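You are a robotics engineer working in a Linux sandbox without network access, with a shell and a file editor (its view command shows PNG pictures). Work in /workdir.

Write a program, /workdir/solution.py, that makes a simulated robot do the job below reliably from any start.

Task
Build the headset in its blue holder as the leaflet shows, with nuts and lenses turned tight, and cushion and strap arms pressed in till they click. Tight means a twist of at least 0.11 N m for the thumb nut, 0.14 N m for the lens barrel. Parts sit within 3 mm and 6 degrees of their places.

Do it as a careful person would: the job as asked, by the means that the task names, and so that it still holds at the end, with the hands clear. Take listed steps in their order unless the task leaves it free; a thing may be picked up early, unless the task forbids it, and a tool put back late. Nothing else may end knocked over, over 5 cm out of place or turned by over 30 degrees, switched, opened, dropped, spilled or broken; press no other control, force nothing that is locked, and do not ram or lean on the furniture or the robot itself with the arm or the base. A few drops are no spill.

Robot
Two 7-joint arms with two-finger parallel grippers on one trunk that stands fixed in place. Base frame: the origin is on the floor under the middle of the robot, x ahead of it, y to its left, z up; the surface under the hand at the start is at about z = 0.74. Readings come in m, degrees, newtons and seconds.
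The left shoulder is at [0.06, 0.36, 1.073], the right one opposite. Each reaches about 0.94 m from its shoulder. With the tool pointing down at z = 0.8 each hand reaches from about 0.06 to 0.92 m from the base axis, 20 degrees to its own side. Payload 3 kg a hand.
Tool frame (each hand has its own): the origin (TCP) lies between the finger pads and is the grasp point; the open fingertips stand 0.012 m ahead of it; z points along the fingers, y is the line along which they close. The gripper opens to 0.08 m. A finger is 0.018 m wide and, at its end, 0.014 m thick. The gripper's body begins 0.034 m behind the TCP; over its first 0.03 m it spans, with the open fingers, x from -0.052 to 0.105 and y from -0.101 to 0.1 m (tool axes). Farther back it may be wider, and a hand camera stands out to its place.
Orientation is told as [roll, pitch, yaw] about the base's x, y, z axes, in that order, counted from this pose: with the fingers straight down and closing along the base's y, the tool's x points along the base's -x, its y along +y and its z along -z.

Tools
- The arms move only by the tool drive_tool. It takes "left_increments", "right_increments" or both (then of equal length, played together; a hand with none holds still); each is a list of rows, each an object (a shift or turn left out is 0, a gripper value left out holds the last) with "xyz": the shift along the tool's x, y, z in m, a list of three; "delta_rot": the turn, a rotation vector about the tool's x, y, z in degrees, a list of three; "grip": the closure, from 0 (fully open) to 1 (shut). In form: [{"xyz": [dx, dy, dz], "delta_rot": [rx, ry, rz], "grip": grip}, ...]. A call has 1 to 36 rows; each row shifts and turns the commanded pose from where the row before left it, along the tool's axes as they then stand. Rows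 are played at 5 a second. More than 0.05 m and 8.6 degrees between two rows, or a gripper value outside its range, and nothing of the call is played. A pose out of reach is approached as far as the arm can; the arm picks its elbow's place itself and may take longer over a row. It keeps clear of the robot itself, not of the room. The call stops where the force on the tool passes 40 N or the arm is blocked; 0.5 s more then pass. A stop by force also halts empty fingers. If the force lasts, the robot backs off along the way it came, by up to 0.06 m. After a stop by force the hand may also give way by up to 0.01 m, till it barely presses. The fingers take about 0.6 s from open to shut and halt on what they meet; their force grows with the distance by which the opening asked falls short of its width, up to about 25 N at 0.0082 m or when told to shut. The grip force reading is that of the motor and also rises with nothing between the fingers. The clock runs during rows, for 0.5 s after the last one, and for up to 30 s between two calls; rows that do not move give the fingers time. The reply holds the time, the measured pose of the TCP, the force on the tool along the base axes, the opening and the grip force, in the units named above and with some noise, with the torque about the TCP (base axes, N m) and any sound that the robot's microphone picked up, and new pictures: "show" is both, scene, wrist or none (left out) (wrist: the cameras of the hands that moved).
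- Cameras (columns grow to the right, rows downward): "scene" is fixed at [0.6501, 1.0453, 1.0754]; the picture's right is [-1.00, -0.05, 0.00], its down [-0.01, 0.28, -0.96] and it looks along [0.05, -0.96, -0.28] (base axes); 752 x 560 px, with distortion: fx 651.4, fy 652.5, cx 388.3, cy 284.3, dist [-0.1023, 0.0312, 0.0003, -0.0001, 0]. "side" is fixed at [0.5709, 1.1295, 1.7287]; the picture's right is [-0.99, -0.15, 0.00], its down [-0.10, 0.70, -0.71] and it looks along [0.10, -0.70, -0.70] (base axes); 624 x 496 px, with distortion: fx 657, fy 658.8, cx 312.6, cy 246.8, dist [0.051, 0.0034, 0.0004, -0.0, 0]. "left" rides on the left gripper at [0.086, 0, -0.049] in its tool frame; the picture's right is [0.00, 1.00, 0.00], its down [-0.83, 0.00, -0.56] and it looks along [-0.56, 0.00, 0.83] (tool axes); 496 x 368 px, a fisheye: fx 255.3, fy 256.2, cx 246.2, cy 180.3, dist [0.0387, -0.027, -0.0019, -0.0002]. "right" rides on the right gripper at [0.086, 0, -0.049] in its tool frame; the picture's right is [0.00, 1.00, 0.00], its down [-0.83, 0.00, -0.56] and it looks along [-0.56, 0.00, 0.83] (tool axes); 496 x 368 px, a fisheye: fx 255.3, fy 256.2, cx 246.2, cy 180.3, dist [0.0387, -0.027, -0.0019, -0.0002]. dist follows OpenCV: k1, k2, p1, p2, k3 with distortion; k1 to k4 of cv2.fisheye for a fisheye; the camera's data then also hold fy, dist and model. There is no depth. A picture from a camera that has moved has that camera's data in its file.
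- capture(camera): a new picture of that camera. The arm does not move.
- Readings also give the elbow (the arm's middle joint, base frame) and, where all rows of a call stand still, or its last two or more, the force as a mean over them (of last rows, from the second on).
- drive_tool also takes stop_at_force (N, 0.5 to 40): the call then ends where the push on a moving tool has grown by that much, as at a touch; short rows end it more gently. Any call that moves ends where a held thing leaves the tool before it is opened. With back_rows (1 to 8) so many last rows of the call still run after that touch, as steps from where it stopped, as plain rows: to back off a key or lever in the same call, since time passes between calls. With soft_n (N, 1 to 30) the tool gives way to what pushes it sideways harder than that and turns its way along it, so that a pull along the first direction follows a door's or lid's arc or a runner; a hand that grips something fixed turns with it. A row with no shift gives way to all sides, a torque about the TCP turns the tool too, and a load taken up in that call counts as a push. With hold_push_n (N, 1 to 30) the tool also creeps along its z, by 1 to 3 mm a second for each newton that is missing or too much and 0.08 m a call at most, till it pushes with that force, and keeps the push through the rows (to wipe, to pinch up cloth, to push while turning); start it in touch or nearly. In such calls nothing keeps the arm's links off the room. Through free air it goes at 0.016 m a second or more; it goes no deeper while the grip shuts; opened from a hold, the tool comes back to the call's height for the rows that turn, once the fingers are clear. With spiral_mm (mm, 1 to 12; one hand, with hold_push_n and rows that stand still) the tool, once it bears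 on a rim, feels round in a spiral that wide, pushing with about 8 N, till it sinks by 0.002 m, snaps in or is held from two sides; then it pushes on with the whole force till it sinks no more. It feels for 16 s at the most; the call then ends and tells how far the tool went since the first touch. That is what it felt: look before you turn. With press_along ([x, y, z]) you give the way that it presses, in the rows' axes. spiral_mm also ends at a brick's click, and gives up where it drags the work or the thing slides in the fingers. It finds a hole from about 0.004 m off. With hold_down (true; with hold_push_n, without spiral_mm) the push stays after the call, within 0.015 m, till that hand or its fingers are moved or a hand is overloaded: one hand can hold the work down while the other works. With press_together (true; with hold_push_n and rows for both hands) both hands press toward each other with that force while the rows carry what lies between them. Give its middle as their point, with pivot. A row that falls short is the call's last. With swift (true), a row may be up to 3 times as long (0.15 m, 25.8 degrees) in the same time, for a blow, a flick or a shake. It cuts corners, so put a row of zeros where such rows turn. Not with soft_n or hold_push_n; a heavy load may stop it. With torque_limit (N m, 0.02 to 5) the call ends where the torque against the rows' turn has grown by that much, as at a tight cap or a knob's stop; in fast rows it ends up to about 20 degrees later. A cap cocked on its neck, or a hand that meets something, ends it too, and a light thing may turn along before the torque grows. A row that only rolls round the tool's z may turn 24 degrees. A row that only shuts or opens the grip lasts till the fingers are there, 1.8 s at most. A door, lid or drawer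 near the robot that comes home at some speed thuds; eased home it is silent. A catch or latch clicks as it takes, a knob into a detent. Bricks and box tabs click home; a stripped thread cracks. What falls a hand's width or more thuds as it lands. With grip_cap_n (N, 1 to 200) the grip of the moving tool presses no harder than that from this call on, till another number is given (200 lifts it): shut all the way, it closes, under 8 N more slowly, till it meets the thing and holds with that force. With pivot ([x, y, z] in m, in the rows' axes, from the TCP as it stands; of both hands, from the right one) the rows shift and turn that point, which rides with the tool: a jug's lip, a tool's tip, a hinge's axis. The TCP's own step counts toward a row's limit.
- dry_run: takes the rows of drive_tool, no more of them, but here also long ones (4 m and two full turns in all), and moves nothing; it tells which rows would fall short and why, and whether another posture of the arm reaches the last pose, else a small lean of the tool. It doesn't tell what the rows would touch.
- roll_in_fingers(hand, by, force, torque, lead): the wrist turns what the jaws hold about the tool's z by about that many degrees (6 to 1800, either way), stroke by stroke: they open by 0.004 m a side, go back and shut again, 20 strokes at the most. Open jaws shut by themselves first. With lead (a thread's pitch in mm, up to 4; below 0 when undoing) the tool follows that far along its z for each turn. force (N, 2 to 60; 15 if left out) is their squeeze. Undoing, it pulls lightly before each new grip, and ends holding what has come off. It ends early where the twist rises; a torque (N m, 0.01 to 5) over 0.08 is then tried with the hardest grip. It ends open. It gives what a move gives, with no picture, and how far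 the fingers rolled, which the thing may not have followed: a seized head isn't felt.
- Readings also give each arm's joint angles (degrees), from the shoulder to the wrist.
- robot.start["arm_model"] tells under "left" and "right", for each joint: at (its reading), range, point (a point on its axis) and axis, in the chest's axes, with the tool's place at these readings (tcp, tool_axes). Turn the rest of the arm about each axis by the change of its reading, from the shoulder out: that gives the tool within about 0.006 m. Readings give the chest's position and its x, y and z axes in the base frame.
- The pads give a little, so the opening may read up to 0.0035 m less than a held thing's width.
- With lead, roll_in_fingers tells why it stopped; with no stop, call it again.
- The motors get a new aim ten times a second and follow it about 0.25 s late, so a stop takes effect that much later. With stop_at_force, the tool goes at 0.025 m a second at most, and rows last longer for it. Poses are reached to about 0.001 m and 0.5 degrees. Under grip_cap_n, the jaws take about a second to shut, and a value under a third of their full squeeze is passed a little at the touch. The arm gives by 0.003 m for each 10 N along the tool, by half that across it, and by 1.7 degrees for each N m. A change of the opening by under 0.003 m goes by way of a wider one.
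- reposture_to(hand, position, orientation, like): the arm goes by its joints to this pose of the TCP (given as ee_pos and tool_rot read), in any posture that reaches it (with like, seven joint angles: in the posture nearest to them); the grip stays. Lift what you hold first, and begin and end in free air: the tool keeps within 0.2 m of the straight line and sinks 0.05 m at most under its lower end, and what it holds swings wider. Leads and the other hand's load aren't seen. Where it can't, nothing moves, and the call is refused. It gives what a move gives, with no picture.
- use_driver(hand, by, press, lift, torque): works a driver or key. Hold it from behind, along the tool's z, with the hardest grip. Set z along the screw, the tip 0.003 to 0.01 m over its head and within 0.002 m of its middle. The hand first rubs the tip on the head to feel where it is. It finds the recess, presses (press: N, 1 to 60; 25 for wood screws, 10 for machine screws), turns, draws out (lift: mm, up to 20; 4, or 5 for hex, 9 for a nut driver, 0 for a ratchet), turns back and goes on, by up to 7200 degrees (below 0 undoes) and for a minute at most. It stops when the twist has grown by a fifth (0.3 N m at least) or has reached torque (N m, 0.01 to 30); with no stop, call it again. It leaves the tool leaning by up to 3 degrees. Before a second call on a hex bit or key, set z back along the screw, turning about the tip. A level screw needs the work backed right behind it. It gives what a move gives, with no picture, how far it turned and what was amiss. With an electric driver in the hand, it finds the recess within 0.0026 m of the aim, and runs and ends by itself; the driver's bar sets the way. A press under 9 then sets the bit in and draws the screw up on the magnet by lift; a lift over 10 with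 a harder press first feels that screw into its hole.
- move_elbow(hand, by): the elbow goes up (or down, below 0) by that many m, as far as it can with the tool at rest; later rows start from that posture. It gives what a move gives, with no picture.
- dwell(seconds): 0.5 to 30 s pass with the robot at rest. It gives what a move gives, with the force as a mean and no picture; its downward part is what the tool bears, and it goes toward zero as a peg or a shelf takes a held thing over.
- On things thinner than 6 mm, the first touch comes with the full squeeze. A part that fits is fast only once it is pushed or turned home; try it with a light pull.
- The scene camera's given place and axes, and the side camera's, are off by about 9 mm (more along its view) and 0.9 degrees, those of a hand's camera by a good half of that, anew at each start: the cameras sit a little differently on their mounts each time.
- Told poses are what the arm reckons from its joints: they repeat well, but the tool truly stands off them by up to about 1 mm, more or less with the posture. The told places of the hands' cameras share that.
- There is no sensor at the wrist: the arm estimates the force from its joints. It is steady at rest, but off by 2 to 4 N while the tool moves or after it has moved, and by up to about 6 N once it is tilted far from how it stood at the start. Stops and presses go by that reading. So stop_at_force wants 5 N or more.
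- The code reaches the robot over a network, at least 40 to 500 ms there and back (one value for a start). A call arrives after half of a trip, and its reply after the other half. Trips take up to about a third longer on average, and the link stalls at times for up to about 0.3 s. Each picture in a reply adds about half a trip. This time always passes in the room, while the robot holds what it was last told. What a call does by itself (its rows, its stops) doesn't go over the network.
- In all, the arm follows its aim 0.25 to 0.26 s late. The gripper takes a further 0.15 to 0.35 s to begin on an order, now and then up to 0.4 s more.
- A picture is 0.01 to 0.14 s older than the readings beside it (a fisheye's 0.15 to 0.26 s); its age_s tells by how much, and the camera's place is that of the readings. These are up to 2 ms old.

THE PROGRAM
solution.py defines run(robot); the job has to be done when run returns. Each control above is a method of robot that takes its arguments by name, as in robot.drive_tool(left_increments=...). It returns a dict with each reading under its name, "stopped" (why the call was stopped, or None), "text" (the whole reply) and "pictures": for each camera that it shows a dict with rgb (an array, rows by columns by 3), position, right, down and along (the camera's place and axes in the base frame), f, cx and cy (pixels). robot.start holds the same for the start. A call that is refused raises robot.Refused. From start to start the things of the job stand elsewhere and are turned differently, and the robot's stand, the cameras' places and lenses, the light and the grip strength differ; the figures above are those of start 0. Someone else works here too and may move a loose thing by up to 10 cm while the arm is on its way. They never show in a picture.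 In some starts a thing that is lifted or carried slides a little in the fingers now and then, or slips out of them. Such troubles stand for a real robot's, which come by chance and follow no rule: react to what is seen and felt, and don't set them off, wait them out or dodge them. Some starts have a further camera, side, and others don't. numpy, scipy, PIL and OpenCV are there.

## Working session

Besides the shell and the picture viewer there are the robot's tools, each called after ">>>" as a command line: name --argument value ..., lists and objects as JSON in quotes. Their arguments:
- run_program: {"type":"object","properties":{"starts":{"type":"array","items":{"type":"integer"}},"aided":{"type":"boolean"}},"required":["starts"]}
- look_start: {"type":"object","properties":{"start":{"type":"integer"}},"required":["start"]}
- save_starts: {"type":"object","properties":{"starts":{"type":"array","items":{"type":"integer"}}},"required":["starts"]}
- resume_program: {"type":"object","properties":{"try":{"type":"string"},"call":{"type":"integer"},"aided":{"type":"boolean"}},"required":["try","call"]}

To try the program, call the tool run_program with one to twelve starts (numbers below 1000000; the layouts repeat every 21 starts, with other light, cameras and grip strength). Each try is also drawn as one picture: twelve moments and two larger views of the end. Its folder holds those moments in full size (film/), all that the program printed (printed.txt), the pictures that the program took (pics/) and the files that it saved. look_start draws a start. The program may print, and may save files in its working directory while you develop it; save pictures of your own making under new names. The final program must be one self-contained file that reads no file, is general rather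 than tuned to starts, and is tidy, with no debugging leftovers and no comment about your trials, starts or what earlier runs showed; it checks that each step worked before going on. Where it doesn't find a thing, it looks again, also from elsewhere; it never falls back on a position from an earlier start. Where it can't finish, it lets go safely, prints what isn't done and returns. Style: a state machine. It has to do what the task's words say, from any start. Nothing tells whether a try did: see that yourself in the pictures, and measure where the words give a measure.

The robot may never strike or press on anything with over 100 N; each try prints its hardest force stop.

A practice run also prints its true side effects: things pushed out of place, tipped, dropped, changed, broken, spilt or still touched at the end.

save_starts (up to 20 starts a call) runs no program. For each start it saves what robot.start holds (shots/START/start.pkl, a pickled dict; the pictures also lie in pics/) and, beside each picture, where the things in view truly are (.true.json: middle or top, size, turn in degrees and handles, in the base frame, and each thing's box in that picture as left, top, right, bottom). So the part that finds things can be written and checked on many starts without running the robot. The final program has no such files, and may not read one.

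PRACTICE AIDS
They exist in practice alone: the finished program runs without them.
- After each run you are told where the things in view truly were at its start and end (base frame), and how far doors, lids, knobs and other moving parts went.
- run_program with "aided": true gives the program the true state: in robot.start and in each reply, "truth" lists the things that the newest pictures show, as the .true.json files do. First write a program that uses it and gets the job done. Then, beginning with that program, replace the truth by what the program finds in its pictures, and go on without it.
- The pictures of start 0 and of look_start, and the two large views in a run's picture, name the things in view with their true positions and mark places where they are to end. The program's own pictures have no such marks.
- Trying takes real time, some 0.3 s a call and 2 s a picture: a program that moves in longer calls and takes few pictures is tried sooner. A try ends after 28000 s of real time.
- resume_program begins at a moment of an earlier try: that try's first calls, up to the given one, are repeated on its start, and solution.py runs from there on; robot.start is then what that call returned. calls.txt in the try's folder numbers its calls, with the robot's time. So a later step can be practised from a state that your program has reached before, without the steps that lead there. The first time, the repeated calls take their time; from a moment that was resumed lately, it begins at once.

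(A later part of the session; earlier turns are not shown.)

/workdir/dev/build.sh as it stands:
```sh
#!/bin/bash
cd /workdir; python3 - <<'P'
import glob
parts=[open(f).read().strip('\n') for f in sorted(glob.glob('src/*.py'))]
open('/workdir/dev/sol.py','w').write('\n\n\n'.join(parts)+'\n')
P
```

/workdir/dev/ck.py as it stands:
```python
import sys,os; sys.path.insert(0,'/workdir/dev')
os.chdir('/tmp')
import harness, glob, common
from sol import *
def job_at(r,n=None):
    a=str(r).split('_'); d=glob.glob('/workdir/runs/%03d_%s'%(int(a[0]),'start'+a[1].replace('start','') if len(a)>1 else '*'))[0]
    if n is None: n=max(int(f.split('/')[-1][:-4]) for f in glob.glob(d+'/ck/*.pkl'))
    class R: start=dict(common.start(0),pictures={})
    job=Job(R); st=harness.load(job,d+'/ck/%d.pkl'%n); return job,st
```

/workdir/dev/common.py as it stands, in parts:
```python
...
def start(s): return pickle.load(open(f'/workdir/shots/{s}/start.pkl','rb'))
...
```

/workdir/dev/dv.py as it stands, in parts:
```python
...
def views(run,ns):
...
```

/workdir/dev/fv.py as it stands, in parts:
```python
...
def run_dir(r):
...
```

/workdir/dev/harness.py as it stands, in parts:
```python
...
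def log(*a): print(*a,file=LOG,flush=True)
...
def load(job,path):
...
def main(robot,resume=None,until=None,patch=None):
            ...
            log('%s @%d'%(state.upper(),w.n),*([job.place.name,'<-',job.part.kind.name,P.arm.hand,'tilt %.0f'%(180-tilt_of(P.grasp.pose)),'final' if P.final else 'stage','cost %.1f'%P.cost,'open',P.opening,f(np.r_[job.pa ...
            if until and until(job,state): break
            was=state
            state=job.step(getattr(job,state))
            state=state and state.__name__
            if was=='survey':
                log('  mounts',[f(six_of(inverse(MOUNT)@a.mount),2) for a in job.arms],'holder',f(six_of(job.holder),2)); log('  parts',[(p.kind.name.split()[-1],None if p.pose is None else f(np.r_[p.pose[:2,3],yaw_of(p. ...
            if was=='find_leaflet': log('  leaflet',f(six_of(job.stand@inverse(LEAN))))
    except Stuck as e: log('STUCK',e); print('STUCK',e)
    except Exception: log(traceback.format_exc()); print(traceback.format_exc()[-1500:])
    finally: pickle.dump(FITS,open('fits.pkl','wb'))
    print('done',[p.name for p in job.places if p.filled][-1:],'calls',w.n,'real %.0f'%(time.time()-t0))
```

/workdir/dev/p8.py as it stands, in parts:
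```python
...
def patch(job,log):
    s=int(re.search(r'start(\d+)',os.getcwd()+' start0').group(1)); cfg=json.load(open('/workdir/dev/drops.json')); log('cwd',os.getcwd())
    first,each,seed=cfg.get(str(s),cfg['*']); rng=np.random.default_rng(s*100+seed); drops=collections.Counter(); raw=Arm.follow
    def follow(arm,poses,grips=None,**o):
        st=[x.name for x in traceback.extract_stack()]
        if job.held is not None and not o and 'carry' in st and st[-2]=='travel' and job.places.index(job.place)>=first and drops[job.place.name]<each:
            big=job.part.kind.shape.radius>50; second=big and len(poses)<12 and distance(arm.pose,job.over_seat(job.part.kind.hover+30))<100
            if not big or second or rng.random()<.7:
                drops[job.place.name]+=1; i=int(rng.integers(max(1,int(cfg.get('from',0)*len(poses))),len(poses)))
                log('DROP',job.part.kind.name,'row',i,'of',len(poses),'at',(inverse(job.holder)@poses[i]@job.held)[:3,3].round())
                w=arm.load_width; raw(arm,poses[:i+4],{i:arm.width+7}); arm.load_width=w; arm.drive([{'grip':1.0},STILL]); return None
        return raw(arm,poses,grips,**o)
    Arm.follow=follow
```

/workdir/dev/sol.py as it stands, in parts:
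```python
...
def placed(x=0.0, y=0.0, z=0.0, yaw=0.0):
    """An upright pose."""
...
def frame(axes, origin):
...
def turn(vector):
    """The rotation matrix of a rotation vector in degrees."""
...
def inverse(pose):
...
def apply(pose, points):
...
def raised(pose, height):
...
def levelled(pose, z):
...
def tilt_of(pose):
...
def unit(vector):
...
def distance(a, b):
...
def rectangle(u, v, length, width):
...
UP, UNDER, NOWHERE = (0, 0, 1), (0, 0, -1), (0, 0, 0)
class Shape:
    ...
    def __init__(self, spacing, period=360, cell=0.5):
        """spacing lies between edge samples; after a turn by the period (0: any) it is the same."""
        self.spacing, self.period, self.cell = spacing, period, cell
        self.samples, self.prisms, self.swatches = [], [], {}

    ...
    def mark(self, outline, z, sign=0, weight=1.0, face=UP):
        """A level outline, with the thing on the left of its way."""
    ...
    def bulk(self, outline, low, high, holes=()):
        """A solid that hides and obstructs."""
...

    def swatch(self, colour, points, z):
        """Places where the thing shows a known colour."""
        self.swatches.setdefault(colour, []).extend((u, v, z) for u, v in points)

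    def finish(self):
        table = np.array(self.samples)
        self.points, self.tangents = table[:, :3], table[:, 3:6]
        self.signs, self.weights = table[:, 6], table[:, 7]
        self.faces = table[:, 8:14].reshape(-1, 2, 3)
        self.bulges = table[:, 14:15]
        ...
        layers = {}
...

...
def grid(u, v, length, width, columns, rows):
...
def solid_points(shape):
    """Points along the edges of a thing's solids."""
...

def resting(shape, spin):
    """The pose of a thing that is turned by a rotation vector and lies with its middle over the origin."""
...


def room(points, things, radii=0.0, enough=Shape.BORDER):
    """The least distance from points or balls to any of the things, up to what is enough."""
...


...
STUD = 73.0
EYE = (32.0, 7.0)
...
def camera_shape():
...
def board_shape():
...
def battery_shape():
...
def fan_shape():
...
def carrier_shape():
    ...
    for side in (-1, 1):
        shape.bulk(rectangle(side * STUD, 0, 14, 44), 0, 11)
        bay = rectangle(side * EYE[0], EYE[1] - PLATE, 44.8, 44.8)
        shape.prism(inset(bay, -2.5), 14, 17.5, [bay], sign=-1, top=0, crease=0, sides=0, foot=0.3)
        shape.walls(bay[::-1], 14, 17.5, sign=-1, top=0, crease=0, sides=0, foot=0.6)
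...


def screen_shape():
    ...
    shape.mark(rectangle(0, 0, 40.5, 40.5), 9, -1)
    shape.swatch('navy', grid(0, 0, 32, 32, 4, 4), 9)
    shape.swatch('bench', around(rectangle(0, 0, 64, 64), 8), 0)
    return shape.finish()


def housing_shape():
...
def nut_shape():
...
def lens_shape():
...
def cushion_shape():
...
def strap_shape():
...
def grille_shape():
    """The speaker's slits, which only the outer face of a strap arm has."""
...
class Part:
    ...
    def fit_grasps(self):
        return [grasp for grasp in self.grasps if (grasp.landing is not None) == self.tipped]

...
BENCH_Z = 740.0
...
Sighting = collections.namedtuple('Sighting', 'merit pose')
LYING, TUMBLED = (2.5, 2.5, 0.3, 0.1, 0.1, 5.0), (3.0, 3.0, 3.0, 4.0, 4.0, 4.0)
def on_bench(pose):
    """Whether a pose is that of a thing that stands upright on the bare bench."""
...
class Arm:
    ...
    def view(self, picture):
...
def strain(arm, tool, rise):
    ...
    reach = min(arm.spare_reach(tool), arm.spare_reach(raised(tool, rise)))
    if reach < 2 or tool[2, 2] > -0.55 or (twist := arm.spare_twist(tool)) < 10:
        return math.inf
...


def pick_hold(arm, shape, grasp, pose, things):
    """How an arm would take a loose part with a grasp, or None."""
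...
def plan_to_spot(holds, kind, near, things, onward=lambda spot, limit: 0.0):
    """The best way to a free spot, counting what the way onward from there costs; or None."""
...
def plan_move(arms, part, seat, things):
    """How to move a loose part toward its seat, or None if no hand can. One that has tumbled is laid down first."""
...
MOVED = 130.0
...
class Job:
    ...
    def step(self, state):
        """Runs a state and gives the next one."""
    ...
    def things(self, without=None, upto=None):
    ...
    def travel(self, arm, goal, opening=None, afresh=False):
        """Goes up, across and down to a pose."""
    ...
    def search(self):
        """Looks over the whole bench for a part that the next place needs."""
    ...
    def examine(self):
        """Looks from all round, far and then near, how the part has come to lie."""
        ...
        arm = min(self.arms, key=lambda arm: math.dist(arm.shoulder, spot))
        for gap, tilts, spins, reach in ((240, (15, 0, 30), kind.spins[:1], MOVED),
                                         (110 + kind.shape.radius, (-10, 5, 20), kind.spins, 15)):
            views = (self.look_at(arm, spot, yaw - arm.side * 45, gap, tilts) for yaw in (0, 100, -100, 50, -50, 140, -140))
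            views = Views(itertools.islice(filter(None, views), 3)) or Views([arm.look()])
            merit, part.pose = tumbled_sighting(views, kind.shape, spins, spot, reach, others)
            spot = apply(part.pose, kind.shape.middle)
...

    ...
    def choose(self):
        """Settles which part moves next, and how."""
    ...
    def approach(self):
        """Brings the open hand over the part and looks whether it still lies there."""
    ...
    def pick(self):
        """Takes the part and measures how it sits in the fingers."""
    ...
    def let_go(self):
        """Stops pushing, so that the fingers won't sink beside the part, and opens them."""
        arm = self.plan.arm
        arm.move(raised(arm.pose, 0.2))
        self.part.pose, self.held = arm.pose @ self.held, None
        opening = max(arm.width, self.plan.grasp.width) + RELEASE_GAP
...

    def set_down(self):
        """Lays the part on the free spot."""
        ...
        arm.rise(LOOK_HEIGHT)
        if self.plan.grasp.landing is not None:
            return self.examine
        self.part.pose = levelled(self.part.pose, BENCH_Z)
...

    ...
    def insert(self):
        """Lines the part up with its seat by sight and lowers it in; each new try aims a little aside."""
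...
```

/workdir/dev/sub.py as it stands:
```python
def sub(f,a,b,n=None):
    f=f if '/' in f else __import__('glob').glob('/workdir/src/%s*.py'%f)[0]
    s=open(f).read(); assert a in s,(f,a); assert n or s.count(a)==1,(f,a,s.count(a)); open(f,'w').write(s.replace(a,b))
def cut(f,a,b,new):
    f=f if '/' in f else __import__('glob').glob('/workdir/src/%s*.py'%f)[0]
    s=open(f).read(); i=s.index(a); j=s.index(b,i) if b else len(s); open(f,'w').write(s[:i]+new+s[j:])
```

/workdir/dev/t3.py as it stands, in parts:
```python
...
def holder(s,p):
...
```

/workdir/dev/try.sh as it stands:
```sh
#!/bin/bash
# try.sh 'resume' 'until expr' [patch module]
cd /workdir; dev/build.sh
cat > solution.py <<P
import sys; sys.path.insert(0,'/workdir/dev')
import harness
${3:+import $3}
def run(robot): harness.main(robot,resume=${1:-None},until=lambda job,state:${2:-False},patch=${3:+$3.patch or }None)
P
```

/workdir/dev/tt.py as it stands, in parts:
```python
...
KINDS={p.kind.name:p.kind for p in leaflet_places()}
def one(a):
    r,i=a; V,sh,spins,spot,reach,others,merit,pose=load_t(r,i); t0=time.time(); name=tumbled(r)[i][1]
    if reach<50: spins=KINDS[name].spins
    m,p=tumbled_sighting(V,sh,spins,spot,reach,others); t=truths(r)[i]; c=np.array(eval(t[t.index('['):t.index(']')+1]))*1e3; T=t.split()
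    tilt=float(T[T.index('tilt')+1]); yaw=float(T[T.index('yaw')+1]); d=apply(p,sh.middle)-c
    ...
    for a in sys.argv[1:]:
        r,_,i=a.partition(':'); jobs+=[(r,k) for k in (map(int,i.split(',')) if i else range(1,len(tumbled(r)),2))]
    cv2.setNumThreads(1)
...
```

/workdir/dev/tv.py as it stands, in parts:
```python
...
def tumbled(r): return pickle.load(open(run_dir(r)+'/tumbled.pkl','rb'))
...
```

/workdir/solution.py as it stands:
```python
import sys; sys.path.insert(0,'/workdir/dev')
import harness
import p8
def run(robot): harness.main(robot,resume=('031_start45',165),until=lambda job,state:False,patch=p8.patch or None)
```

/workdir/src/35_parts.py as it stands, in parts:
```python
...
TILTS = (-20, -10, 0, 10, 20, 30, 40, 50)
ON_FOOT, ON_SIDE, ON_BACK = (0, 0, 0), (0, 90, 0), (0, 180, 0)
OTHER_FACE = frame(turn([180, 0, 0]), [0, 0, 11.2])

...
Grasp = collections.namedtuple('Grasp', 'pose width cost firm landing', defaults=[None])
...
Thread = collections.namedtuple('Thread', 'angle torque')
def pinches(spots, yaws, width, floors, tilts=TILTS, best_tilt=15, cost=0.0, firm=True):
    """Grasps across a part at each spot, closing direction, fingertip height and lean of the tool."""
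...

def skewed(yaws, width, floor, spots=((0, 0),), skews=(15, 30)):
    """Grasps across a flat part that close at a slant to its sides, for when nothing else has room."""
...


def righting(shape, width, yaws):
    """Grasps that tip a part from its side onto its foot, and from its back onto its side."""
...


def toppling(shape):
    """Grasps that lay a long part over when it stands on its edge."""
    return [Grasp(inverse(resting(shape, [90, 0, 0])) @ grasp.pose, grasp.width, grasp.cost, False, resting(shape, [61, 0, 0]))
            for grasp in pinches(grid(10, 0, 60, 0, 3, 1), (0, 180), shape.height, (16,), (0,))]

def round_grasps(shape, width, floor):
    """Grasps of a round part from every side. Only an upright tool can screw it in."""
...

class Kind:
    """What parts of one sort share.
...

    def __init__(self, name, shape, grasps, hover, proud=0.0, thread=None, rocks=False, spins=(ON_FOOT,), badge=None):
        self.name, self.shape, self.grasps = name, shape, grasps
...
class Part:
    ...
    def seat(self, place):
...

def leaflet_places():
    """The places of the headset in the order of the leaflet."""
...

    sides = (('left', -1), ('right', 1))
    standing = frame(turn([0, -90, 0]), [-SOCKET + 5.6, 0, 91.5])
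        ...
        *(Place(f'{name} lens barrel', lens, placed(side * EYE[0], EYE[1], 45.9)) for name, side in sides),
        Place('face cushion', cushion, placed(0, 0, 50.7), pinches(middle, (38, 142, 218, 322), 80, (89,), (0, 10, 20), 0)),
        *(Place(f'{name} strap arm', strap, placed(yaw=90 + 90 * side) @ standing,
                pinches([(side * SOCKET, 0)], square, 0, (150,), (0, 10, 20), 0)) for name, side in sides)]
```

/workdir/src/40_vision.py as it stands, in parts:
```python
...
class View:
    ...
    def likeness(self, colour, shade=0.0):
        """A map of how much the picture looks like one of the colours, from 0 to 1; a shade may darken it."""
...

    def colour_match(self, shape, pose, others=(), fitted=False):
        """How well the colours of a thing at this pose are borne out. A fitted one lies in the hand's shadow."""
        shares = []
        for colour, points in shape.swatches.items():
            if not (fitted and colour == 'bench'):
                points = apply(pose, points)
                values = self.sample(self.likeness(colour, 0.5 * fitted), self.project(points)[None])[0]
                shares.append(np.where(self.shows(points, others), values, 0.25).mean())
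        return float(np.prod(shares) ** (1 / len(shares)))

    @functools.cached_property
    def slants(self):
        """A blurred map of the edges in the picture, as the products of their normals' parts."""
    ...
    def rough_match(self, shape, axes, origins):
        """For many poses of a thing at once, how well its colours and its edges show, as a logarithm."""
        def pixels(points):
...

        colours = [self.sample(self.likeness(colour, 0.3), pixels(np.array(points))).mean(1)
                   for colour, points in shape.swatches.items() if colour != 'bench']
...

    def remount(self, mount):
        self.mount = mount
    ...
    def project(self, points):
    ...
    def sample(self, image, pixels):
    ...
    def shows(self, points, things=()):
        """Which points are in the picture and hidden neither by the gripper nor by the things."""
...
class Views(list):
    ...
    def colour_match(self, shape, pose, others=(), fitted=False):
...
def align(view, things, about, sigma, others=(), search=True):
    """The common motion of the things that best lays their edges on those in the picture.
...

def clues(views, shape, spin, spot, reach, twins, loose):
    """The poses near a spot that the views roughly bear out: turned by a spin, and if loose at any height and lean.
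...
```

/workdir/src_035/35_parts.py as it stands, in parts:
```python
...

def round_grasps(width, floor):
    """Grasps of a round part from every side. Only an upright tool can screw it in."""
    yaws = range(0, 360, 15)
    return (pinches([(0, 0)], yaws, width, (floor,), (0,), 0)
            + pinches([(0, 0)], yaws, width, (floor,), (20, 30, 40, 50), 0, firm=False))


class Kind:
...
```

```bash
cd /workdir; rm -rf src_039; cp -r src src_039; python3 - <<'P'
import sys; sys.path.insert(0,'dev')
from sub import *
# shape
sub('20',"self.samples, self.prisms, self.swatches = [], [], {}","self.samples, self.prisms, self.swatches, self.underside = [], [], {}, {}")
cut('20','    def swatch(','    def finish','''    def swatch(self, colour, points, z, face=UP):
        """Places where the thing shows a known colour; on its underside only if that looks unlike its top."""
        (self.underside if face is UNDER else self.swatches).setdefault(colour, []).extend((u, v, z) for u, v in points)

''')
cut('20','def resting(','def room(','''def resting(shape, spin, yaw=0.0):
    """The pose of a thing that is turned back by a yaw, then by a rotation vector, and lies with its middle over the origin."""
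    axes = turn(spin) @ turn([0, 0, -yaw])
    pose = frame(axes, -axes @ shape.middle)
    return raised(pose, -apply(pose, solid_points(shape))[:, 2].min())


''')
# models
sub('30',"""    shape.swatch('navy', grid(0, 0, 32, 32, 4, 4), 9)
""","""    shape.swatch('navy', grid(0, 0, 32, 32, 4, 4), 9)
    shape.swatch('label', grid(0, 0, 32, 32, 4, 4), 0, UNDER)
""")
sub('30',"""        shape.bulk(rectangle(side * STUD, 0, 14, 44), 0, 11)
""","""        shape.bulk(rectangle(side * STUD, 0, 14, 44), 0, 11)
        shape.mark(rectangle(side * STUD, 0, 14, 44)[::-1], 0, face=UNDER)
""")
for n in 'camera','nut','lens','strap': sub('30','@functools.cache\ndef %s_shape'%n,'def %s_shape'%n)
# vision
cut('40','    def colour_match(self, shape, pose, others=(), fitted=False):\n        """How well','    @functools.cached_property','''    def colour_match(self, shape, pose, others=(), fitted=False):
        """How well the colours of a thing at this pose are borne out. A fitted one lies in the hand's shadow."""
        shares, from_below = [], apply(inverse(pose), self.eye)[2] < 0
        for colour, points in (from_below and shape.underside or shape.swatches).items():
            if not (fitted and colour == 'bench'):
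                points = apply(pose, points)
                values = self.sample(self.likeness(colour, 0.5 * fitted), self.project(points)[None])[0]
                shares.append(np.where(self.shows(points, others), values, 0.25).mean())
        return float(np.prod(shares) ** (1 / len(shares)))

''')
cut('40','        colours = [self.sample(self.likeness(colour, 0.3)','    def remount','''        def colours(swatches):
            return np.mean([np.log(self.sample(self.likeness(colour, 0.3), pixels(np.array(points))).mean(1) + 0.1)
                            for colour, points in swatches.items() if colour != 'bench'], 0)

        eyes = (self.eye - origins)[:, None] @ axes
        match = colours(shape.swatches)
        if shape.underside:
            match = np.where(eyes[:, 0, 2] < 0, colours(shape.underside), match)
        some = np.random.default_rng(0).choice(len(shape.points), 120, p=shape.weights / shape.weights.sum())
        points, faces = shape.points[some], shape.faces[some]
        facing = np.einsum('npj,pkj->npk', eyes - points, faces)
        seen, there = (facing[..., 0] >= 0) & (facing[..., 1] <= 0), pixels(points)
        x, y = np.moveaxis(unit(pixels(points + shape.tangents[some]) - there), -1, 0)
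        edges = np.sum(self.sample(self.slants, there) * np.dstack([y * y, -x * y, x * x]), -1)
        return match + np.log(np.sum(edges * seen, 1) / (seen.sum(1) + 1) + 0.05)

''')
cut('40','def clues(',None,'''def relief(things):
    """A map of how high the things rise over the bench's top, a cell to two millimetres, without their thin ridges."""
    heights = np.full((800, 600), BENCH_Z, np.float32)
    for shape, pose in things:
        for _, high, outline, holes in shape.prisms:
            rings = [apply(pose, np.c_[ring, np.full(len(ring), high)]) for ring in (outline, *holes)]
            cells = [np.rint(ring[:, :2] / 2 + [0, 400]).astype(np.int32) for ring in rings]
            heights = np.maximum(heights, cv2.fillPoly(np.zeros_like(heights), cells, rings[0][:, 2].max()))
    return cv2.erode(heights, np.ones((3, 3)))


def clues(views, shape, spin, spot, reach, heights, loose):
    """The poses near a spot that the views roughly bear out: turned by a spin, and if loose with any lean.

    A guess is the place of the middle, the gap to what lies below, two leans and a turn.
    """
    random, solid = np.random.default_rng(0), solid_points(shape)
    corners = np.r_[solid[spatial.ConvexHull(solid).vertices], solid[::math.ceil(len(solid) / 40)]]
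    freedom = np.array([1, 1, loose, loose, loose, 1])

    def poses(guesses):
        lean, yaw = (Rotation.from_rotvec(guesses[:, 3:] * axes, degrees=True) for axes in ((1, 1, 0), UP))
        axes = (lean * yaw).as_matrix() @ turn(spin)
        origins, points = guesses[:, :2] - axes[:, :2] @ shape.middle, corners @ axes.transpose(0, 2, 1)
        under = views[0].sample(heights, (origins[:, None] + points[..., :2]) / 2 + [0, 400])
        return axes, np.c_[origins, (under - points[..., 2]).max(1) + np.abs(guesses[:, 2])]

    def merits(guesses):
        axes, origins = poses(guesses)
        match = np.mean([view.rough_match(shape, axes, origins) for view in views], 0)
        return match - 0.003 * np.abs(guesses[:, 2]) - 0.001 * np.hypot(guesses[:, 3], guesses[:, 4])

    count = round((2000 + 100 * reach) * (1 if loose else 0.3))
    guesses = random.uniform(-1, 1, (count, 6)) * [reach, reach, 1, 60, 60, 180] * freedom + [*spot[:2], 0, 0, 0, 0]
    guesses[:, 2] = 20 * guesses[:, 2] ** 3
    guesses[:, 3:5] *= random.random((count, 1))
    guesses = guesses[np.argsort(-merits(guesses))]
    for scale in 1, 0.8, 0.6, 0.4, 0.25, 0.12:
        kept = round(scale * count / 30) + 10
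        steps = scale * random.normal(size=(kept, 20, 6)) * [6, 6, 3, *[min(20, 500 / shape.radius)] * 3] * freedom
        steps[:, 0] = 0
        tries = guesses[:kept, None] + steps
        found = merits(tries.reshape(-1, 6)).reshape(kept, -1)
        guesses = tries[np.arange(kept), found.argmax(1)][np.argsort(-found.max(1))]
    distinct = []
    for pose in map(frame, *poses(guesses)):
        if all(np.linalg.norm(apply(pose - other, corners), axis=1).mean() > 8 for other in distinct):
            distinct.append(pose)
    return distinct[:6]


def tumbled_sighting(views, shape, spins, spot, reach, others):
    """How a thing lies near a spot, by several views: turned by one of the spins, and maybe leaning on other things.

    Unless its faces differ in colour, the colours only tell where it lies, and the edges how.
    """
    heights, solid, seen, colours = relief(others), solid_points(shape), [], []
    for spin, loose in itertools.product(spins, (False, True)):
        for guess in clues(views, shape, spin, spot, reach, heights, loose):
            about = frame(np.eye(3), apply(guess, shape.middle))
            fit = align(views, [(shape, guess)], about, TUMBLED if loose else LYING, others)
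            pose = (fit.change @ about if loose else levelled(fit.change @ about, about[2, 3])) @ inverse(about) @ guess
            points = apply(pose, solid)
            free, over = room(np.maximum(points, [-np.inf, -np.inf, BENCH_Z + 3]), others), points[:, 2].min() - BENCH_Z
            odd = max(-free / 3.5, -over / 6, min(free, over) / 10, 0.33 * loose)
            seen.append(Sighting(fit.support / (1 + odd ** 2), pose))
            colours.append(views.colour_match(shape, pose, others, True) ** 0.5)
    if not shape.underside:
        middles = [apply(pose, shape.middle) for _, pose in seen]
        colours = np.max((spatial.distance.cdist(middles, middles) < 10) * colours, 1)
    merit, pose = max(((merit * colour, pose) for (merit, pose), colour in zip(seen, colours)), key=lambda sight: sight[0])
    flat = levelled(pose, BENCH_Z)
    upright = np.abs(apply(pose - flat, solid)).max() < 4.5 and room(apply(raised(flat, 3), solid), others) > 1
    return Sighting(merit, flat if upright else pose)
''')
# parts
cut('35','def righting','def toppling','''def turning(shape, width, yaws, spin, landing, out, floor, tilts=(45, -25)):
    """Grasps, some way out from a part's middle, that turn it about the line along which they close.

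    It lies turned by one angle about that line, and is let go at another.
    """
    grasps = []
    for yaw, tilt in itertools.product(yaws, tilts):
        lies, lands = (resting(shape, [0, angle, 0], yaw) for angle in (spin, landing))
        for grasp in pinches([(out, 0)], (180 * (tilt < 0),), width, (floor, floor + 3), (tilt,), tilt):
            grasps.append(Grasp(inverse(lies) @ grasp.pose, width, 2 * grasp.cost + landing / 20, False, lands))
    return grasps


def righting(shape, width, yaws, floor=1.5, out=0.0):
    """Grasps that tip a part from its side onto its foot, and from its back onto its side.

    A flat one is taken some way out, since it has to be turned farther to stay on its side.
    """
    grasps = turning(shape, width, yaws, 90, 20, 2.5, floor)
    if out:
        return grasps + turning(shape, width, yaws, 180, 96, out, 1.5, (50, -25)) + moving(shape, width, yaws)
    return grasps + turning(shape, width, yaws, 180, 110, 2.5, 1.5)


def moving(shape, width, yaws):
    """Grasps that only bring a part that lies on its back to where it can be turned."""
    return turning(shape, width, yaws, 180, 180, 0, 1.5, (-10, 10, 35))


''')
cut('35','def round_grasps','class Kind','''def round_grasps(width, floor):
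    """Grasps of a round part from every side. Only an upright tool can screw it in."""
    return (pinches([(0, 0)], ALL_ROUND, width, (floor,), (0,), 0)
            + pinches([(0, 0)], ALL_ROUND, width, (floor,), (20, 30, 40, 50), 0, firm=False))


''')
cut('35','def leaflet_places',"    sides = (('left'",'''MIDDLE, LENGTHWISE, CROSSWISE, ALL_ROUND = [(0, 0)], (90, 270), (0, 180), range(0, 360, 15)
SQUARE = LENGTHWISE + CROSSWISE
ANY_WAY = ON_FOOT, ON_END, ON_BACK


def camera_kind():
    shape = camera_shape()
    grasps = pinches(MIDDLE, SQUARE, 16, (6, 8, 11)) + skewed(SQUARE, 16, 6) + righting(shape, 16, SQUARE)
    return Kind('camera module', shape, grasps, 14)


def board_kind():
    shape = board_shape()
    grasps = (pinches(MIDDLE, LENGTHWISE, 16, (4.5, 6)) + pinches(MIDDLE, CROSSWISE, 32, (6.5,), cost=2.0, firm=False)
              + turning(shape, 56, CROSSWISE, 180, 68, 68, 2.5, (50,)) + moving(shape, 56, CROSSWISE))
    return Kind('main board', shape, grasps, 49, spins=(ON_FOOT, ON_BACK))


def battery_kind():
    shape = battery_shape()
    grasps = (pinches([(-11, 0), (11, 0)], CROSSWISE, 36, (4.7,), cost=0.2) + pinches(MIDDLE, CROSSWISE, 36, (4.7,))
              + pinches(MIDDLE, LENGTHWISE, 48, (4.7,)) + skewed(CROSSWISE, 36, 2.5)
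              + righting(shape, 36, CROSSWISE, 26, 15) + righting(shape, 48, LENGTHWISE, 18, 13))
    return Kind('battery', shape, grasps, 9, spins=(*ANY_WAY, ON_EDGE))


def fan_kind():
    shape = fan_shape()
    grasps = (pinches([(-11, 0), (11, 0)], CROSSWISE, 40, (4.7,), cost=0.3) + pinches(MIDDLE, SQUARE, 40, (4.7,))
              + pinches([(0, -11), (0, 11)], LENGTHWISE, 40, (4.7,), cost=0.3) + skewed(SQUARE, 40, 2.5)
              + righting(shape, 40, SQUARE, 20, 13))
    return Kind('fan', shape, grasps, 9)


def carrier_kind():
    shape = carrier_shape()
    grasps = (pinches(MIDDLE, CROSSWISE, 56, (6.5,))
              + pinches([(-20, 0), (20, 0)], CROSSWISE, 56, (8,), cost=2.0, firm=False)
              + pinches([(-45, 0), (45, 0), (-70, 0), (70, 0)], CROSSWISE, 56, (7,), cost=4.0, firm=False)
              + pinches(MIDDLE, LENGTHWISE, 19, (14.8,), cost=5.0, firm=False)
              + turning(shape, 56, CROSSWISE, 180, 68, 68, 1.0, (50,)) + moving(shape, 56, CROSSWISE))
    return Kind('screen carrier', shape, grasps, 47, rocks=True, spins=(ON_FOOT, ON_BACK))


def screen_kind():
    shape = screen_shape()
    grasps = pinches(MIDDLE, SQUARE, 44, (4.5,)) + skewed(SQUARE, 44, 2.5) + righting(shape, 44, SQUARE, 24, 14)
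    return Kind('eye screen', shape, grasps, 9)


def housing_kind():
    grasps = (pinches([(0, EYE[1])], LENGTHWISE, 25, (21.5,), best_tilt=0)
              + pinches([(0, 46.5), (-45, -46.5), (45, -46.5)], CROSSWISE, 3, (27.5,), best_tilt=0, cost=5.0, firm=False)
              + pinches([(-98, 0), (98, 0)], LENGTHWISE, 18, (27.5,), best_tilt=0, cost=6.0, firm=False))
    return Kind('visor housing', housing_shape(), grasps, 24, spins=(ON_FOOT,))


def nut_kind():
    shape = nut_shape()
    return Kind('thumb nut', shape, round_grasps(16, 9.4) + righting(shape, 16, ALL_ROUND), 17, 5.0, Thread(2250, 0.135))


def lens_kind():
    shape = lens_shape()
    grasps = round_grasps(49, 11) + righting(shape, 49, ALL_ROUND, 16.5, 7)
    return Kind('lens barrel', shape, grasps, 14, 2.0, Thread(90, 0.25))


def cushion_kind():
    grasps = (pinches([(0, 41)], CROSSWISE, 13, (15, 20), best_tilt=0)
              + pinches([(-85, 0), (85, 0)], LENGTHWISE, 13, (35,), best_tilt=0, cost=2.0))
    return Kind('face cushion', cushion_shape(), grasps, 24, 1.2, spins=(ON_FOOT,))


def strap_kind():
    shape = strap_shape()
    grasps = (pinches([(20, 0), (30, 0), (40, 0)], (0,), 24.5, (2,), (40, 45, 50), best_tilt=45)
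              + pinches([(5, 0), (-12, 0), (22, 0)], CROSSWISE, 24.5, (3, 7.2), (0, 20), 0, firm=False)
              + pinches([(-30, 0), (37, 0), (50, 0)], CROSSWISE, 24.5, (3, 7.2), (0, 20, 40), 0, 1.5, False)
              + pinches([(-50, 0)], CROSSWISE, 18, (3,), (0, 20, 40), 0, 3.0, False)
              + skewed(CROSSWISE, 24.5, 3, ((-10, 0), (30, 0)), (20, 40)) + toppling(shape))
    return Kind('strap arm', shape, grasps, 26, 1.5, spins=(ON_FOOT, ON_EDGE), badge=grille_shape())


def leaflet_places():
    """The places of the headset in the order of the leaflet."""
    camera, screen, nut, lens, strap = camera_kind(), screen_kind(), nut_kind(), lens_kind(), strap_kind()
''')
s=open('src/35_parts.py').read()
s=s.replace("MIDDLE, LENGTHWISE, CROSSWISE, ALL_ROUND = [(0, 0)], (90, 270), (0, 180), range(0, 360, 15)\nSQUARE = LENGTHWISE + CROSSWISE\nANY_WAY = ON_FOOT, ON_END, ON_BACK\n\n\n","")
s=s.replace("ON_FOOT, ON_SIDE, ON_BACK = (0, 0, 0), (0, 90, 0), (0, 180, 0)\n","MIDDLE, LENGTHWISE, CROSSWISE, ALL_ROUND = [(0, 0)], (90, 270), (0, 180), range(0, 360, 15)\nSQUARE = LENGTHWISE + CROSSWISE\nON_FOOT, ON_END, ON_EDGE, ON_BACK = (0, 0, 0), (0, 90, 0), (90, 0, 0), (0, 180, 0)\nANY_WAY = ON_FOOT, ON_END, ON_BACK\n")
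s=s.replace("spins=(ON_FOOT,), badge=None","spins=ANY_WAY, badge=None").replace("resting(shape, [90, 0, 0])","resting(shape, ON_EDGE)")
for a,b in (('board','board_kind()'),('fan','fan_kind()'),('battery','battery_kind()'),('carrier','carrier_kind()'),('housing','housing_kind()'),('cushion','cushion_kind()')):
    assert s.count("', %s, placed"%a)==1,a; s=s.replace("', %s, placed"%a,"', %s, placed"%b)
s=s.replace("pinches(middle, (38, 142, 218, 322), 80, (89,), (0, 10, 20), 0)),","\n              pinches(MIDDLE, (38, 142, 218, 322), 80, (89,), (0, 10, 20), 0)),").replace("50.7), \n","50.7),\n").replace("], square, 0,","], SQUARE, 0,").replace("pinches([(0, 0)], ALL_ROUND","pinches(MIDDLE, ALL_ROUND").replace("spots=((0, 0),)","spots=MIDDLE")
open('src/35_parts.py','w').write(s)
sub('60','tool[2, 2] > -0.55','tool[2, 2] > -0.45')
cut('70',"        for gap, tilts, spins, reach in","            views = (self.look_at","""        for gap, tilts, reach in (240, (15, 0, 30), MOVED), (110 + kind.shape.radius, (-10, 5, 20), 15):
""")
sub('70',"tumbled_sighting(views, kind.shape, spins, spot","tumbled_sighting(views, kind.shape, kind.spins, spot")
P
dev/build.sh; cat dev/fv.py | head -40; cat > dev/tiptest.py <<'P'
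import sys,time; sys.path.insert(0,'/workdir/dev')
from fv import *
from ck import job_at
import os
def first(r,name):
    L=open(run_dir(r)+'/log.txt').read(); return int(re.search(r'APPROACH @(\d+) '+name,L).group(1))
rng=np.random.default_rng(0)
for name in sys.argv[1:]:
    job,st=job_at('31_45',first('31_45',name)); part=[p for p in job.loose if p.kind is job.place.kind][0]; sh=part.kind.shape
    for spin in part.kind.spins[1:]:
        out=[]; t0=time.time()
        for k in range(6):
            while True:
                part.pose=placed(rng.uniform(580,800),rng.uniform(-250,300),740,rng.uniform(0,360))@resting(sh,spin)
                if room(apply(part.pose,solid_points(sh)),job.things(part))>15: break
            p=plan_move(job.arms,part,job.holder@part.seat(job.place),job.things(part))
            out.append(p and '%s%.1f/%.0f'%('F'*p.final,p.cost,tilt_of(p.goal)))
        print(name,spin,out,'%.1fs'%((time.time()-t0)/6),flush=True)
P
OMP_NUM_THREADS=1 python3 dev/tiptest.py 'left camera' 'main' fan battery screen 'left eye' 'left thumb' 'left lens'
```

```text
"""fv.py RUN cols n[,n..] : overlays of the logged fits for capture call numbers"""
import sys; sys.path.insert(0,'/workdir/dev')
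from dv import *
import re
NAMES=dict(KIND,**{'fan':'fan','battery':'battery','holder':'holder','cover':'cover'})
def run_dir(r):
    a=str(r).split('_'); return glob.glob('/workdir/runs/%03d_%s'%(int(a[0]),'start'+a[1].replace('start','') if len(a)>1 else '*'))[0]
def pic_files(r):
    d=run_dir(r); fs=sorted(glob.glob(d+'/pics/*t.png'),key=lambda f:int(f.split('/')[-1].split('_')[0]))
    caps=[int(l.split()[0]) for l in open(d+'/calls.txt') if 'capture' in l]
    return dict(zip(caps[::-1],fs[::-1]))
def fits(r): return pickle.load(open(run_dir(r)+'/fits.pkl','rb'))
def th(l): return [(SH[NAMES[n]],p) for n,p in l if n in NAMES]
def getview(r,n):
    for m,tool,mount,width,things,others in fits(r):
        if m==n: return View(common.loadpic(pic_files(r)[n]),tool,mount,width)
if __name__=='__main__':
    r=sys.argv[1]; cols=int(sys.argv[2]); pf=pic_files(r); F=fits(r); ims=[]
    W=1500//cols
    for a in sys.argv[3:]:
        raw=a.endswith('r'); n=int(a.rstrip('r'))
        if raw:
            im=cv2.imread(pf[n]); im=cv2.resize(im,None,fx=W/496,fy=W/496,interpolation=cv2.INTER_CUBIC); cv2.putText(im,a,(3,14),0,.5,(0,0,255),1); ims.append(im); continue
        for m,tool,mount,width,things,others in F:
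            if m==n:
                im=overlay(View(common.loadpic(pf[n]),tool,mount,width),th(things),th(others),size=(W,W*3//4)); cv2.putText(im,'%d %s'%(n,things[0][0]),(3,14),0,.5,(0,255,255),1); ims.append(im)
    montage(ims,cols,'/workdir/v/a.png')
left camera (0, 90, 0) ['2.5/20', '3.9/20', None, '0.9/20', '0.9/20', '0.9/20'] 0.0s
left camera (0, 180, 0) ['3.3/110', '3.6/110', '3.2/110', '3.2/110', None, '3.3/110'] 0.1s
main (0, 180, 0) ['2.7/68', '5.0/180', '4.2/68', '2.7/68', '5.0/180', '5.0/180'] 0.2s
fan (0, 90, 0) ['0.5/20', '0.5/20', '0.5/20', '0.8/20', '0.5/20', None] 0.0s
fan (0, 180, 0) ['2.8/96', '2.8/96', '2.8/96', '2.8/96', '2.8/96', '3.2/96'] 0.1s
battery (0, 90, 0) ['0.5/20', '0.5/20', '0.5/20', '0.5/20', '0.5/20', '0.5/20'] 0.0s
battery (0, 180, 0) ['2.8/96', '2.8/96', '2.8/96', '2.8/96', '2.8/96', '3.0/96'] 0.1s
battery (90, 0, 0) ['0.5/20', '0.6/20', '1.5/20', None, '0.5/20', '0.9/20'] 0.0s
screen (0, 180, 0) ['4.3/68', '4.3/68', '4.3/68', '4.3/68', '4.3/68', '4.3/68'] 0.1s
left eye (0, 90, 0) ['0.5/20', '0.5/20', '0.5/20', '1.4/20', '0.5/20', '0.5/20'] 0.1s
left eye (0, 180, 0) ['2.8/96', '2.8/96', '2.8/96', '2.8/96', '3.5/96', '2.8/96'] 0.1s
left thumb (0, 90, 0) ['0.9/20', '0.9/20', '0.9/20', '0.9/20', '0.9/20', '0.9/20'] 0.1s
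left thumb (0, 180, 0) ['3.5/110', '3.2/110', '3.5/110', '3.5/110', '3.2/110', '3.5/110'] 0.6s
left lens (0, 90, 0) ['0.5/20', None, '0.5/20', '0.5/20', None, '0.5/20'] 0.2s
left lens (0, 180, 0) ['2.8/96', '3.2/96', '3.2/96', '2.8/96', '3.2/96', '3.2/96'] 0.5s
```

```bash
cd /workdir; python3 - <<'P'
import sys; sys.path.insert(0,'dev')
from sub import *
cut('35','def turning','def toppling','''def turning(shape, width, yaws, spin, landing, out, floor, tilts=(45, -25)):
    """Grasps, some way out from a part's middle, that turn it about the line along which they close.

    It lies turned by one angle about that line, and is let go at another. Where the two are the
    same, the part is only brought to where it can be turned.
    """
    grasps, cost = [], landing / 20 + 14 * (landing == spin)
    for yaw, tilt in itertools.product(yaws, tilts):
        lies, lands = (resting(shape, [0, angle, 0], yaw) for angle in (spin, landing))
        for grasp in pinches([(out, 0)], CROSSWISE if landing == spin else (180 * (tilt < 0),), width,
                             (floor, floor + 3), (tilt,), tilt):
            grasps.append(Grasp(inverse(lies) @ grasp.pose, width, 2 * grasp.cost + cost, False, lands))
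    return grasps


def righting(shape, width, yaws, floor=1.5, out=0.0):
    """Grasps that tip a part from its side onto its foot, and from its back onto its side.

    A flat one is taken some way out, since it has to be turned farther to stay on its side.
    """
    return (turning(shape, width, yaws, 90, 20, 2.5, floor) + turning(shape, width, yaws, 90, 90, 0, floor, (0, 30))
            + (turning(shape, width, yaws, 180, 96, out, 1.5, (50, -25)) if out else turning(shape, width, yaws, 180, 110, 2.5, 1.5))
            + turning(shape, width, yaws, 180, 180, 0, 1.5, (0, 30)))


def overturning(shape, floor):
    """Grasps that stand a long plate up from its back, so far that it falls onto its foot."""
    return (turning(shape, 56, CROSSWISE, 180, 68, 68, floor, (50,))
            + [grasp for out in (0, 55) for grasp in turning(shape, 56, CROSSWISE, 180, 180, out, floor, (0, 30))])


''')
sub('35',"turning(shape, 56, CROSSWISE, 180, 68, 68, 2.5, (50,)) + moving(shape, 56, CROSSWISE))","overturning(shape, 2.5))")
sub('35',"turning(shape, 56, CROSSWISE, 180, 68, 68, 1.0, (50,)) + moving(shape, 56, CROSSWISE))","overturning(shape, 1.0))")
sub('dev/tt.py',"    if reach<50: spins=KINDS[name].spins\n","    spins=KINDS[name].spins\n")
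sub('dev/tt.py',"range(1,len(tumbled(r)),2)","range(int(os.environ.get('NEAR',0)),len(tumbled(r)),2)")
sub('dev/tt.py',"import sys,time;","import sys,time,os;")
P
dev/build.sh; export OMP_NUM_THREADS=1; python3 dev/tiptest.py 'left camera' 'main' 'left lens';  time python3 dev/tt.py 36_44 36_57 36_59 38_45 39_45
```

```text
left camera (0, 90, 0) ['2.5/20', '3.9/20', '9.7/90', '0.9/20', '0.9/20', '0.9/20'] 0.1s
left camera (0, 180, 0) ['3.3/110', '3.6/110', '3.2/110', '3.2/110', None, '3.3/110'] 0.2s
main (0, 180, 0) ['2.7/68', '11.9/180', '4.2/68', '2.7/68', '11.9/180', '11.9/180'] 0.2s
left lens (0, 90, 0) ['0.5/20', '0.5/20', '0.5/20', '0.5/20', '3.4/20', '0.5/20'] 0.3s
left lens (0, 180, 0) ['3.2/96', '3.2/96', '3.2/96', '3.2/96', '3.2/96', '3.2/96'] 0.7s
36_44:0 module   r130 m 0.64 d [ 0.  0. -0.] tilt 180/180 yaw 0/154  23s
36_44:2 module   r130 m 0.57 d [-6. 86. -0.] tilt 178/90 yaw -147/147  23s
36_44:4 module   r130 m 0.65 d [ 0. -0. -2.] tilt 179/180 yaw 117/-61  22s
36_44:6 module   r130 m 0.66 d [ 0. -0. -0.] tilt 180/180 yaw 0/-61  22s
36_44:8 module   r130 m 0.45 d [ 1.  0. -0.] tilt 92/90 yaw 5/-93  21s
36_44:10 module   r130 m 0.40 d [ 0.  0. -2.] tilt 91/90 yaw 88/-93  22s
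36_44:12 board    r130 m 0.45 d [-0.  0. -0.] tilt 5/7 yaw -91/-90  15s
36_44:14 fan      r130 m 0.72 d [ 0. -0. -0.] tilt 0/0 yaw -59/121 flat 21s
36_44:16 battery  r130 m 0.52 d [-0.  0. -0.] tilt 0/0 yaw 119/-61 flat 29s
36_44:18 carrier  r130 m 0.37 d [2. 0. 0.] tilt 180/178 yaw 90/-9  16s
36_44:20 carrier  r130 m 0.45 d [ 1. -0.  0.] tilt 180/178 yaw 180/-9  16s
36_44:22 carrier  r130 m 0.42 d [-0. -0. -0.] tilt 180/180 yaw 0/-151  16s
36_44:24 carrier  r130 m 0.40 d [-0. -1. -0.] tilt 180/180 yaw 0/-150  15s
36_57:0 module   r130 m 0.45 d [ 1. -1. -0.] tilt 90/90 yaw -70/21  21s
36_57:2 module   r130 m 0.45 d [ 1.  0. -0.] tilt 90/90 yaw -159/-160  22s
36_57:4 module   r130 m 0.64 d [ 0. -1. -2.] tilt 179/180 yaw -5/-180  21s
36_57:6 module   r130 m 0.43 d [-1.  0. -0.] tilt 90/90 yaw -1/179  21s
36_57:8 module   r130 m 0.61 d [-0. -1. -2.] tilt 178/180 yaw -146/-180  21s
36_57:10 module   r130 m 0.46 d [-1.  0. -0.] tilt 90/90 yaw 1/1  21s
36_57:12 module   r130 m 0.61 d [-0. -0. -2.] tilt 180/180 yaw 70/180  21s
36_57:14 module   r130 m 0.47 d [-1. -0. -0.] tilt 90/90 yaw -1/179  21s
36_57:16 module   r130 m 0.71 d [ 2. -1. -0.] tilt 0/180 yaw 92/-179 flat 7s
36_59:0 module   r130 m 0.51 d [-0. -0. -2.] tilt 93/90 yaw 66/-5  21s
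36_59:2 module   r130 m 0.43 d [ 1.  0. -1.] tilt 52/51 yaw -140/-39  22s
38_45:0 arm      r130 m 0.17 d [  -0. -107.   32.] tilt 121/0 yaw -73/-89  16s
38_45:2 arm      r130 m 0.56 d [-1. -1. -2.] tilt 4/94 yaw 96/95  16s
38_45:4 arm      r130 m 0.48 d [  64. -255.  -88.] tilt 0/0 yaw 5/-90 flat 16s
39_45:0 screen   r130 m 0.57 d [-0. -1. -1.] tilt 10/11 yaw 103/103  22s
39_45:2 screen   r130 m 0.58 d [101. 115.  -0.] tilt 0/0 yaw 72/107  23s
39_45:4 screen   r130 m 0.62 d [ 0. -2. -1.] tilt 1/0 yaw -89/91  23s
real	5m5.656s
user	9m18.880s
sys	0m31.895s
```

```bash
cd /workdir; python3 - <<'P'
import sys; sys.path.insert(0,'dev')
from sub import *
sub('40','def clues(views, shape, spin, spot, reach, heights, loose):','def clues(views, shape, spin, spot, reach, others, loose):')
sub('40','''    freedom = np.array([1, 1, loose, loose, loose, 1])
''','''    freedom, heights = np.array([1, 1, loose, loose, loose, 1]), relief(others)
    twins = [apply(pose, shape.middle)[:2] for other, pose in others if other is shape]
''')
sub('40','''        return match - 0.003 * np.abs''','''        taken = sum(np.linalg.norm(guesses[:, :2] - twin, axis=1) < 13 for twin in twins)
        return match - taken - 0.003 * np.abs''')
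sub('40','heights, solid, seen, colours = relief(others), solid_points(shape), [], []','solid, seen, colours = solid_points(shape), [], []')
sub('40','clues(views, shape, spin, spot, reach, heights, loose)','clues(views, shape, spin, spot, reach, others, loose)')
sub('35',"return [grasp for grasp in self.grasps if (grasp.landing is not None) == self.tipped]","return self.grasps if self.tipped else [grasp for grasp in self.grasps if grasp.landing is None]")
sub('35',"spins=(ON_FOOT, ON_EDGE), badge","spins=(ON_FOOT, ON_EDGE, (0, -90, 0)), badge")
sub('70','''        arm = self.plan.arm
        tool = self.plan.goal @ inverse(self.held)
        self.travel(arm, raised(tool, 18))''','''        arm, tumbled = self.plan.arm, not on_bench(self.part.pose)
        tool = self.plan.goal @ inverse(self.held)
        self.travel(arm, raised(tool, 18))''')
sub('70',"        if self.plan.grasp.landing is not None:\n            return self.examine","        if tumbled:\n            return self.examine")
sub('dev/harness.py',"log('STUCK',e); print('STUCK',e)","log('STUCK',e); print('STUCK',e)")
P
cat > dev/p9.py <<'P'
"""practice only: turns parts onto their backs, drops loads, and skips a place where the job is stuck"""
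from sol import *
import os,re,json,p8
FL={'main board':(56,CROSSWISE,68,2.5),'screen carrier':(56,CROSSWISE,68,4),'fan':(40,SQUARE,13,20),'battery':(36,CROSSWISE,15,26),'eye screen':(44,SQUARE,14,24),'lens barrel':(49,ALL_ROUND,7,16.5)}
def patch(job,log):
    s=re.search(r'start(\d+)',os.getcwd()+' start0').group(1); cfg=json.load(open('/workdir/dev/drops.json')); todo=list(cfg.get('flip'+s,[]))
    p8.patch(job,log); choose=job.choose; step=job.step
    def flip(part):
        k=part.kind; w,yaws,out,floor=FL[k.name]; log('FLIP',k.name)
        for spin,landing,out,floor,tilts in [(0,-112,out,floor,(50,))] if w==56 else [(0,-84,out,1.5 if w!=49 else 6,(50,-25)),(-90,-160,2.5,floor,(45,-25))]:
            th=job.things(part); g=turning(k.shape,w,yaws,spin,landing,out,floor,tilts)
            H=sorted(filter(None,(pick_hold(a,k.shape,x,part.pose,th) for a in job.arms for x in g)),key=lambda h:h.cost)
            plan=plan_to_spot(H,k,part.pose[:2,3]-[100,0],th)
            if plan is None: log('  no flip plan',spin); return
            job.plan=plan; job.approach()
            if job.pick()!=job.set_down: log('  flip pick failed'); return
            job.set_down(); job.examine()
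            if part.pose is None: return
        log('DROP',k.name,'flipped at []')
    def ch():
        r=choose()
        if r==job.approach and job.place.name in todo and job.part.kind is job.place.kind and job.plan.final:
            todo.remove(job.place.name); flip(job.part); return job.choose
        return r
    ch.__name__='choose'; job.choose=ch
    def st(state):
        r=step(state)
        if r==job.give_up and job.held is None:
            log('SKIP',job.place.name); job.place.filled=True
            P=[p for p in job.loose if p.kind is job.place.kind]; job.loose.remove(job.part if job.part in P else P[0]); return job.choose
        return r
    job.step=st
P
sed -i 's/drops\[job.place.name\]+=1; i=/drops[job.place.name]+=1; job.tries.clear(); i=/' dev/p8.py
echo '{"*":[99,1,2],"from":0.1,"flip45":["main board","battery","left eye screen"],"flip52":["fan","screen carrier","left lens barrel"]}' > dev/drops.json; dev/try.sh None "job.place and job.place.name=='face cushion' or job.place and job.place.name=='right eye screen' and '45' in __import__('os').getcwd()[-3:]" p9; cat solution.py
```

```text
import sys; sys.path.insert(0,'/workdir/dev')
import harness
import p9
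def run(robot): harness.main(robot,resume=None,until=lambda job,state:job.place and job.place.name=='face cushion' or job.place and job.place.name=='right eye screen' and '45' in __import__('os').getcwd()[-3:],patch=p9.patch or None)
```

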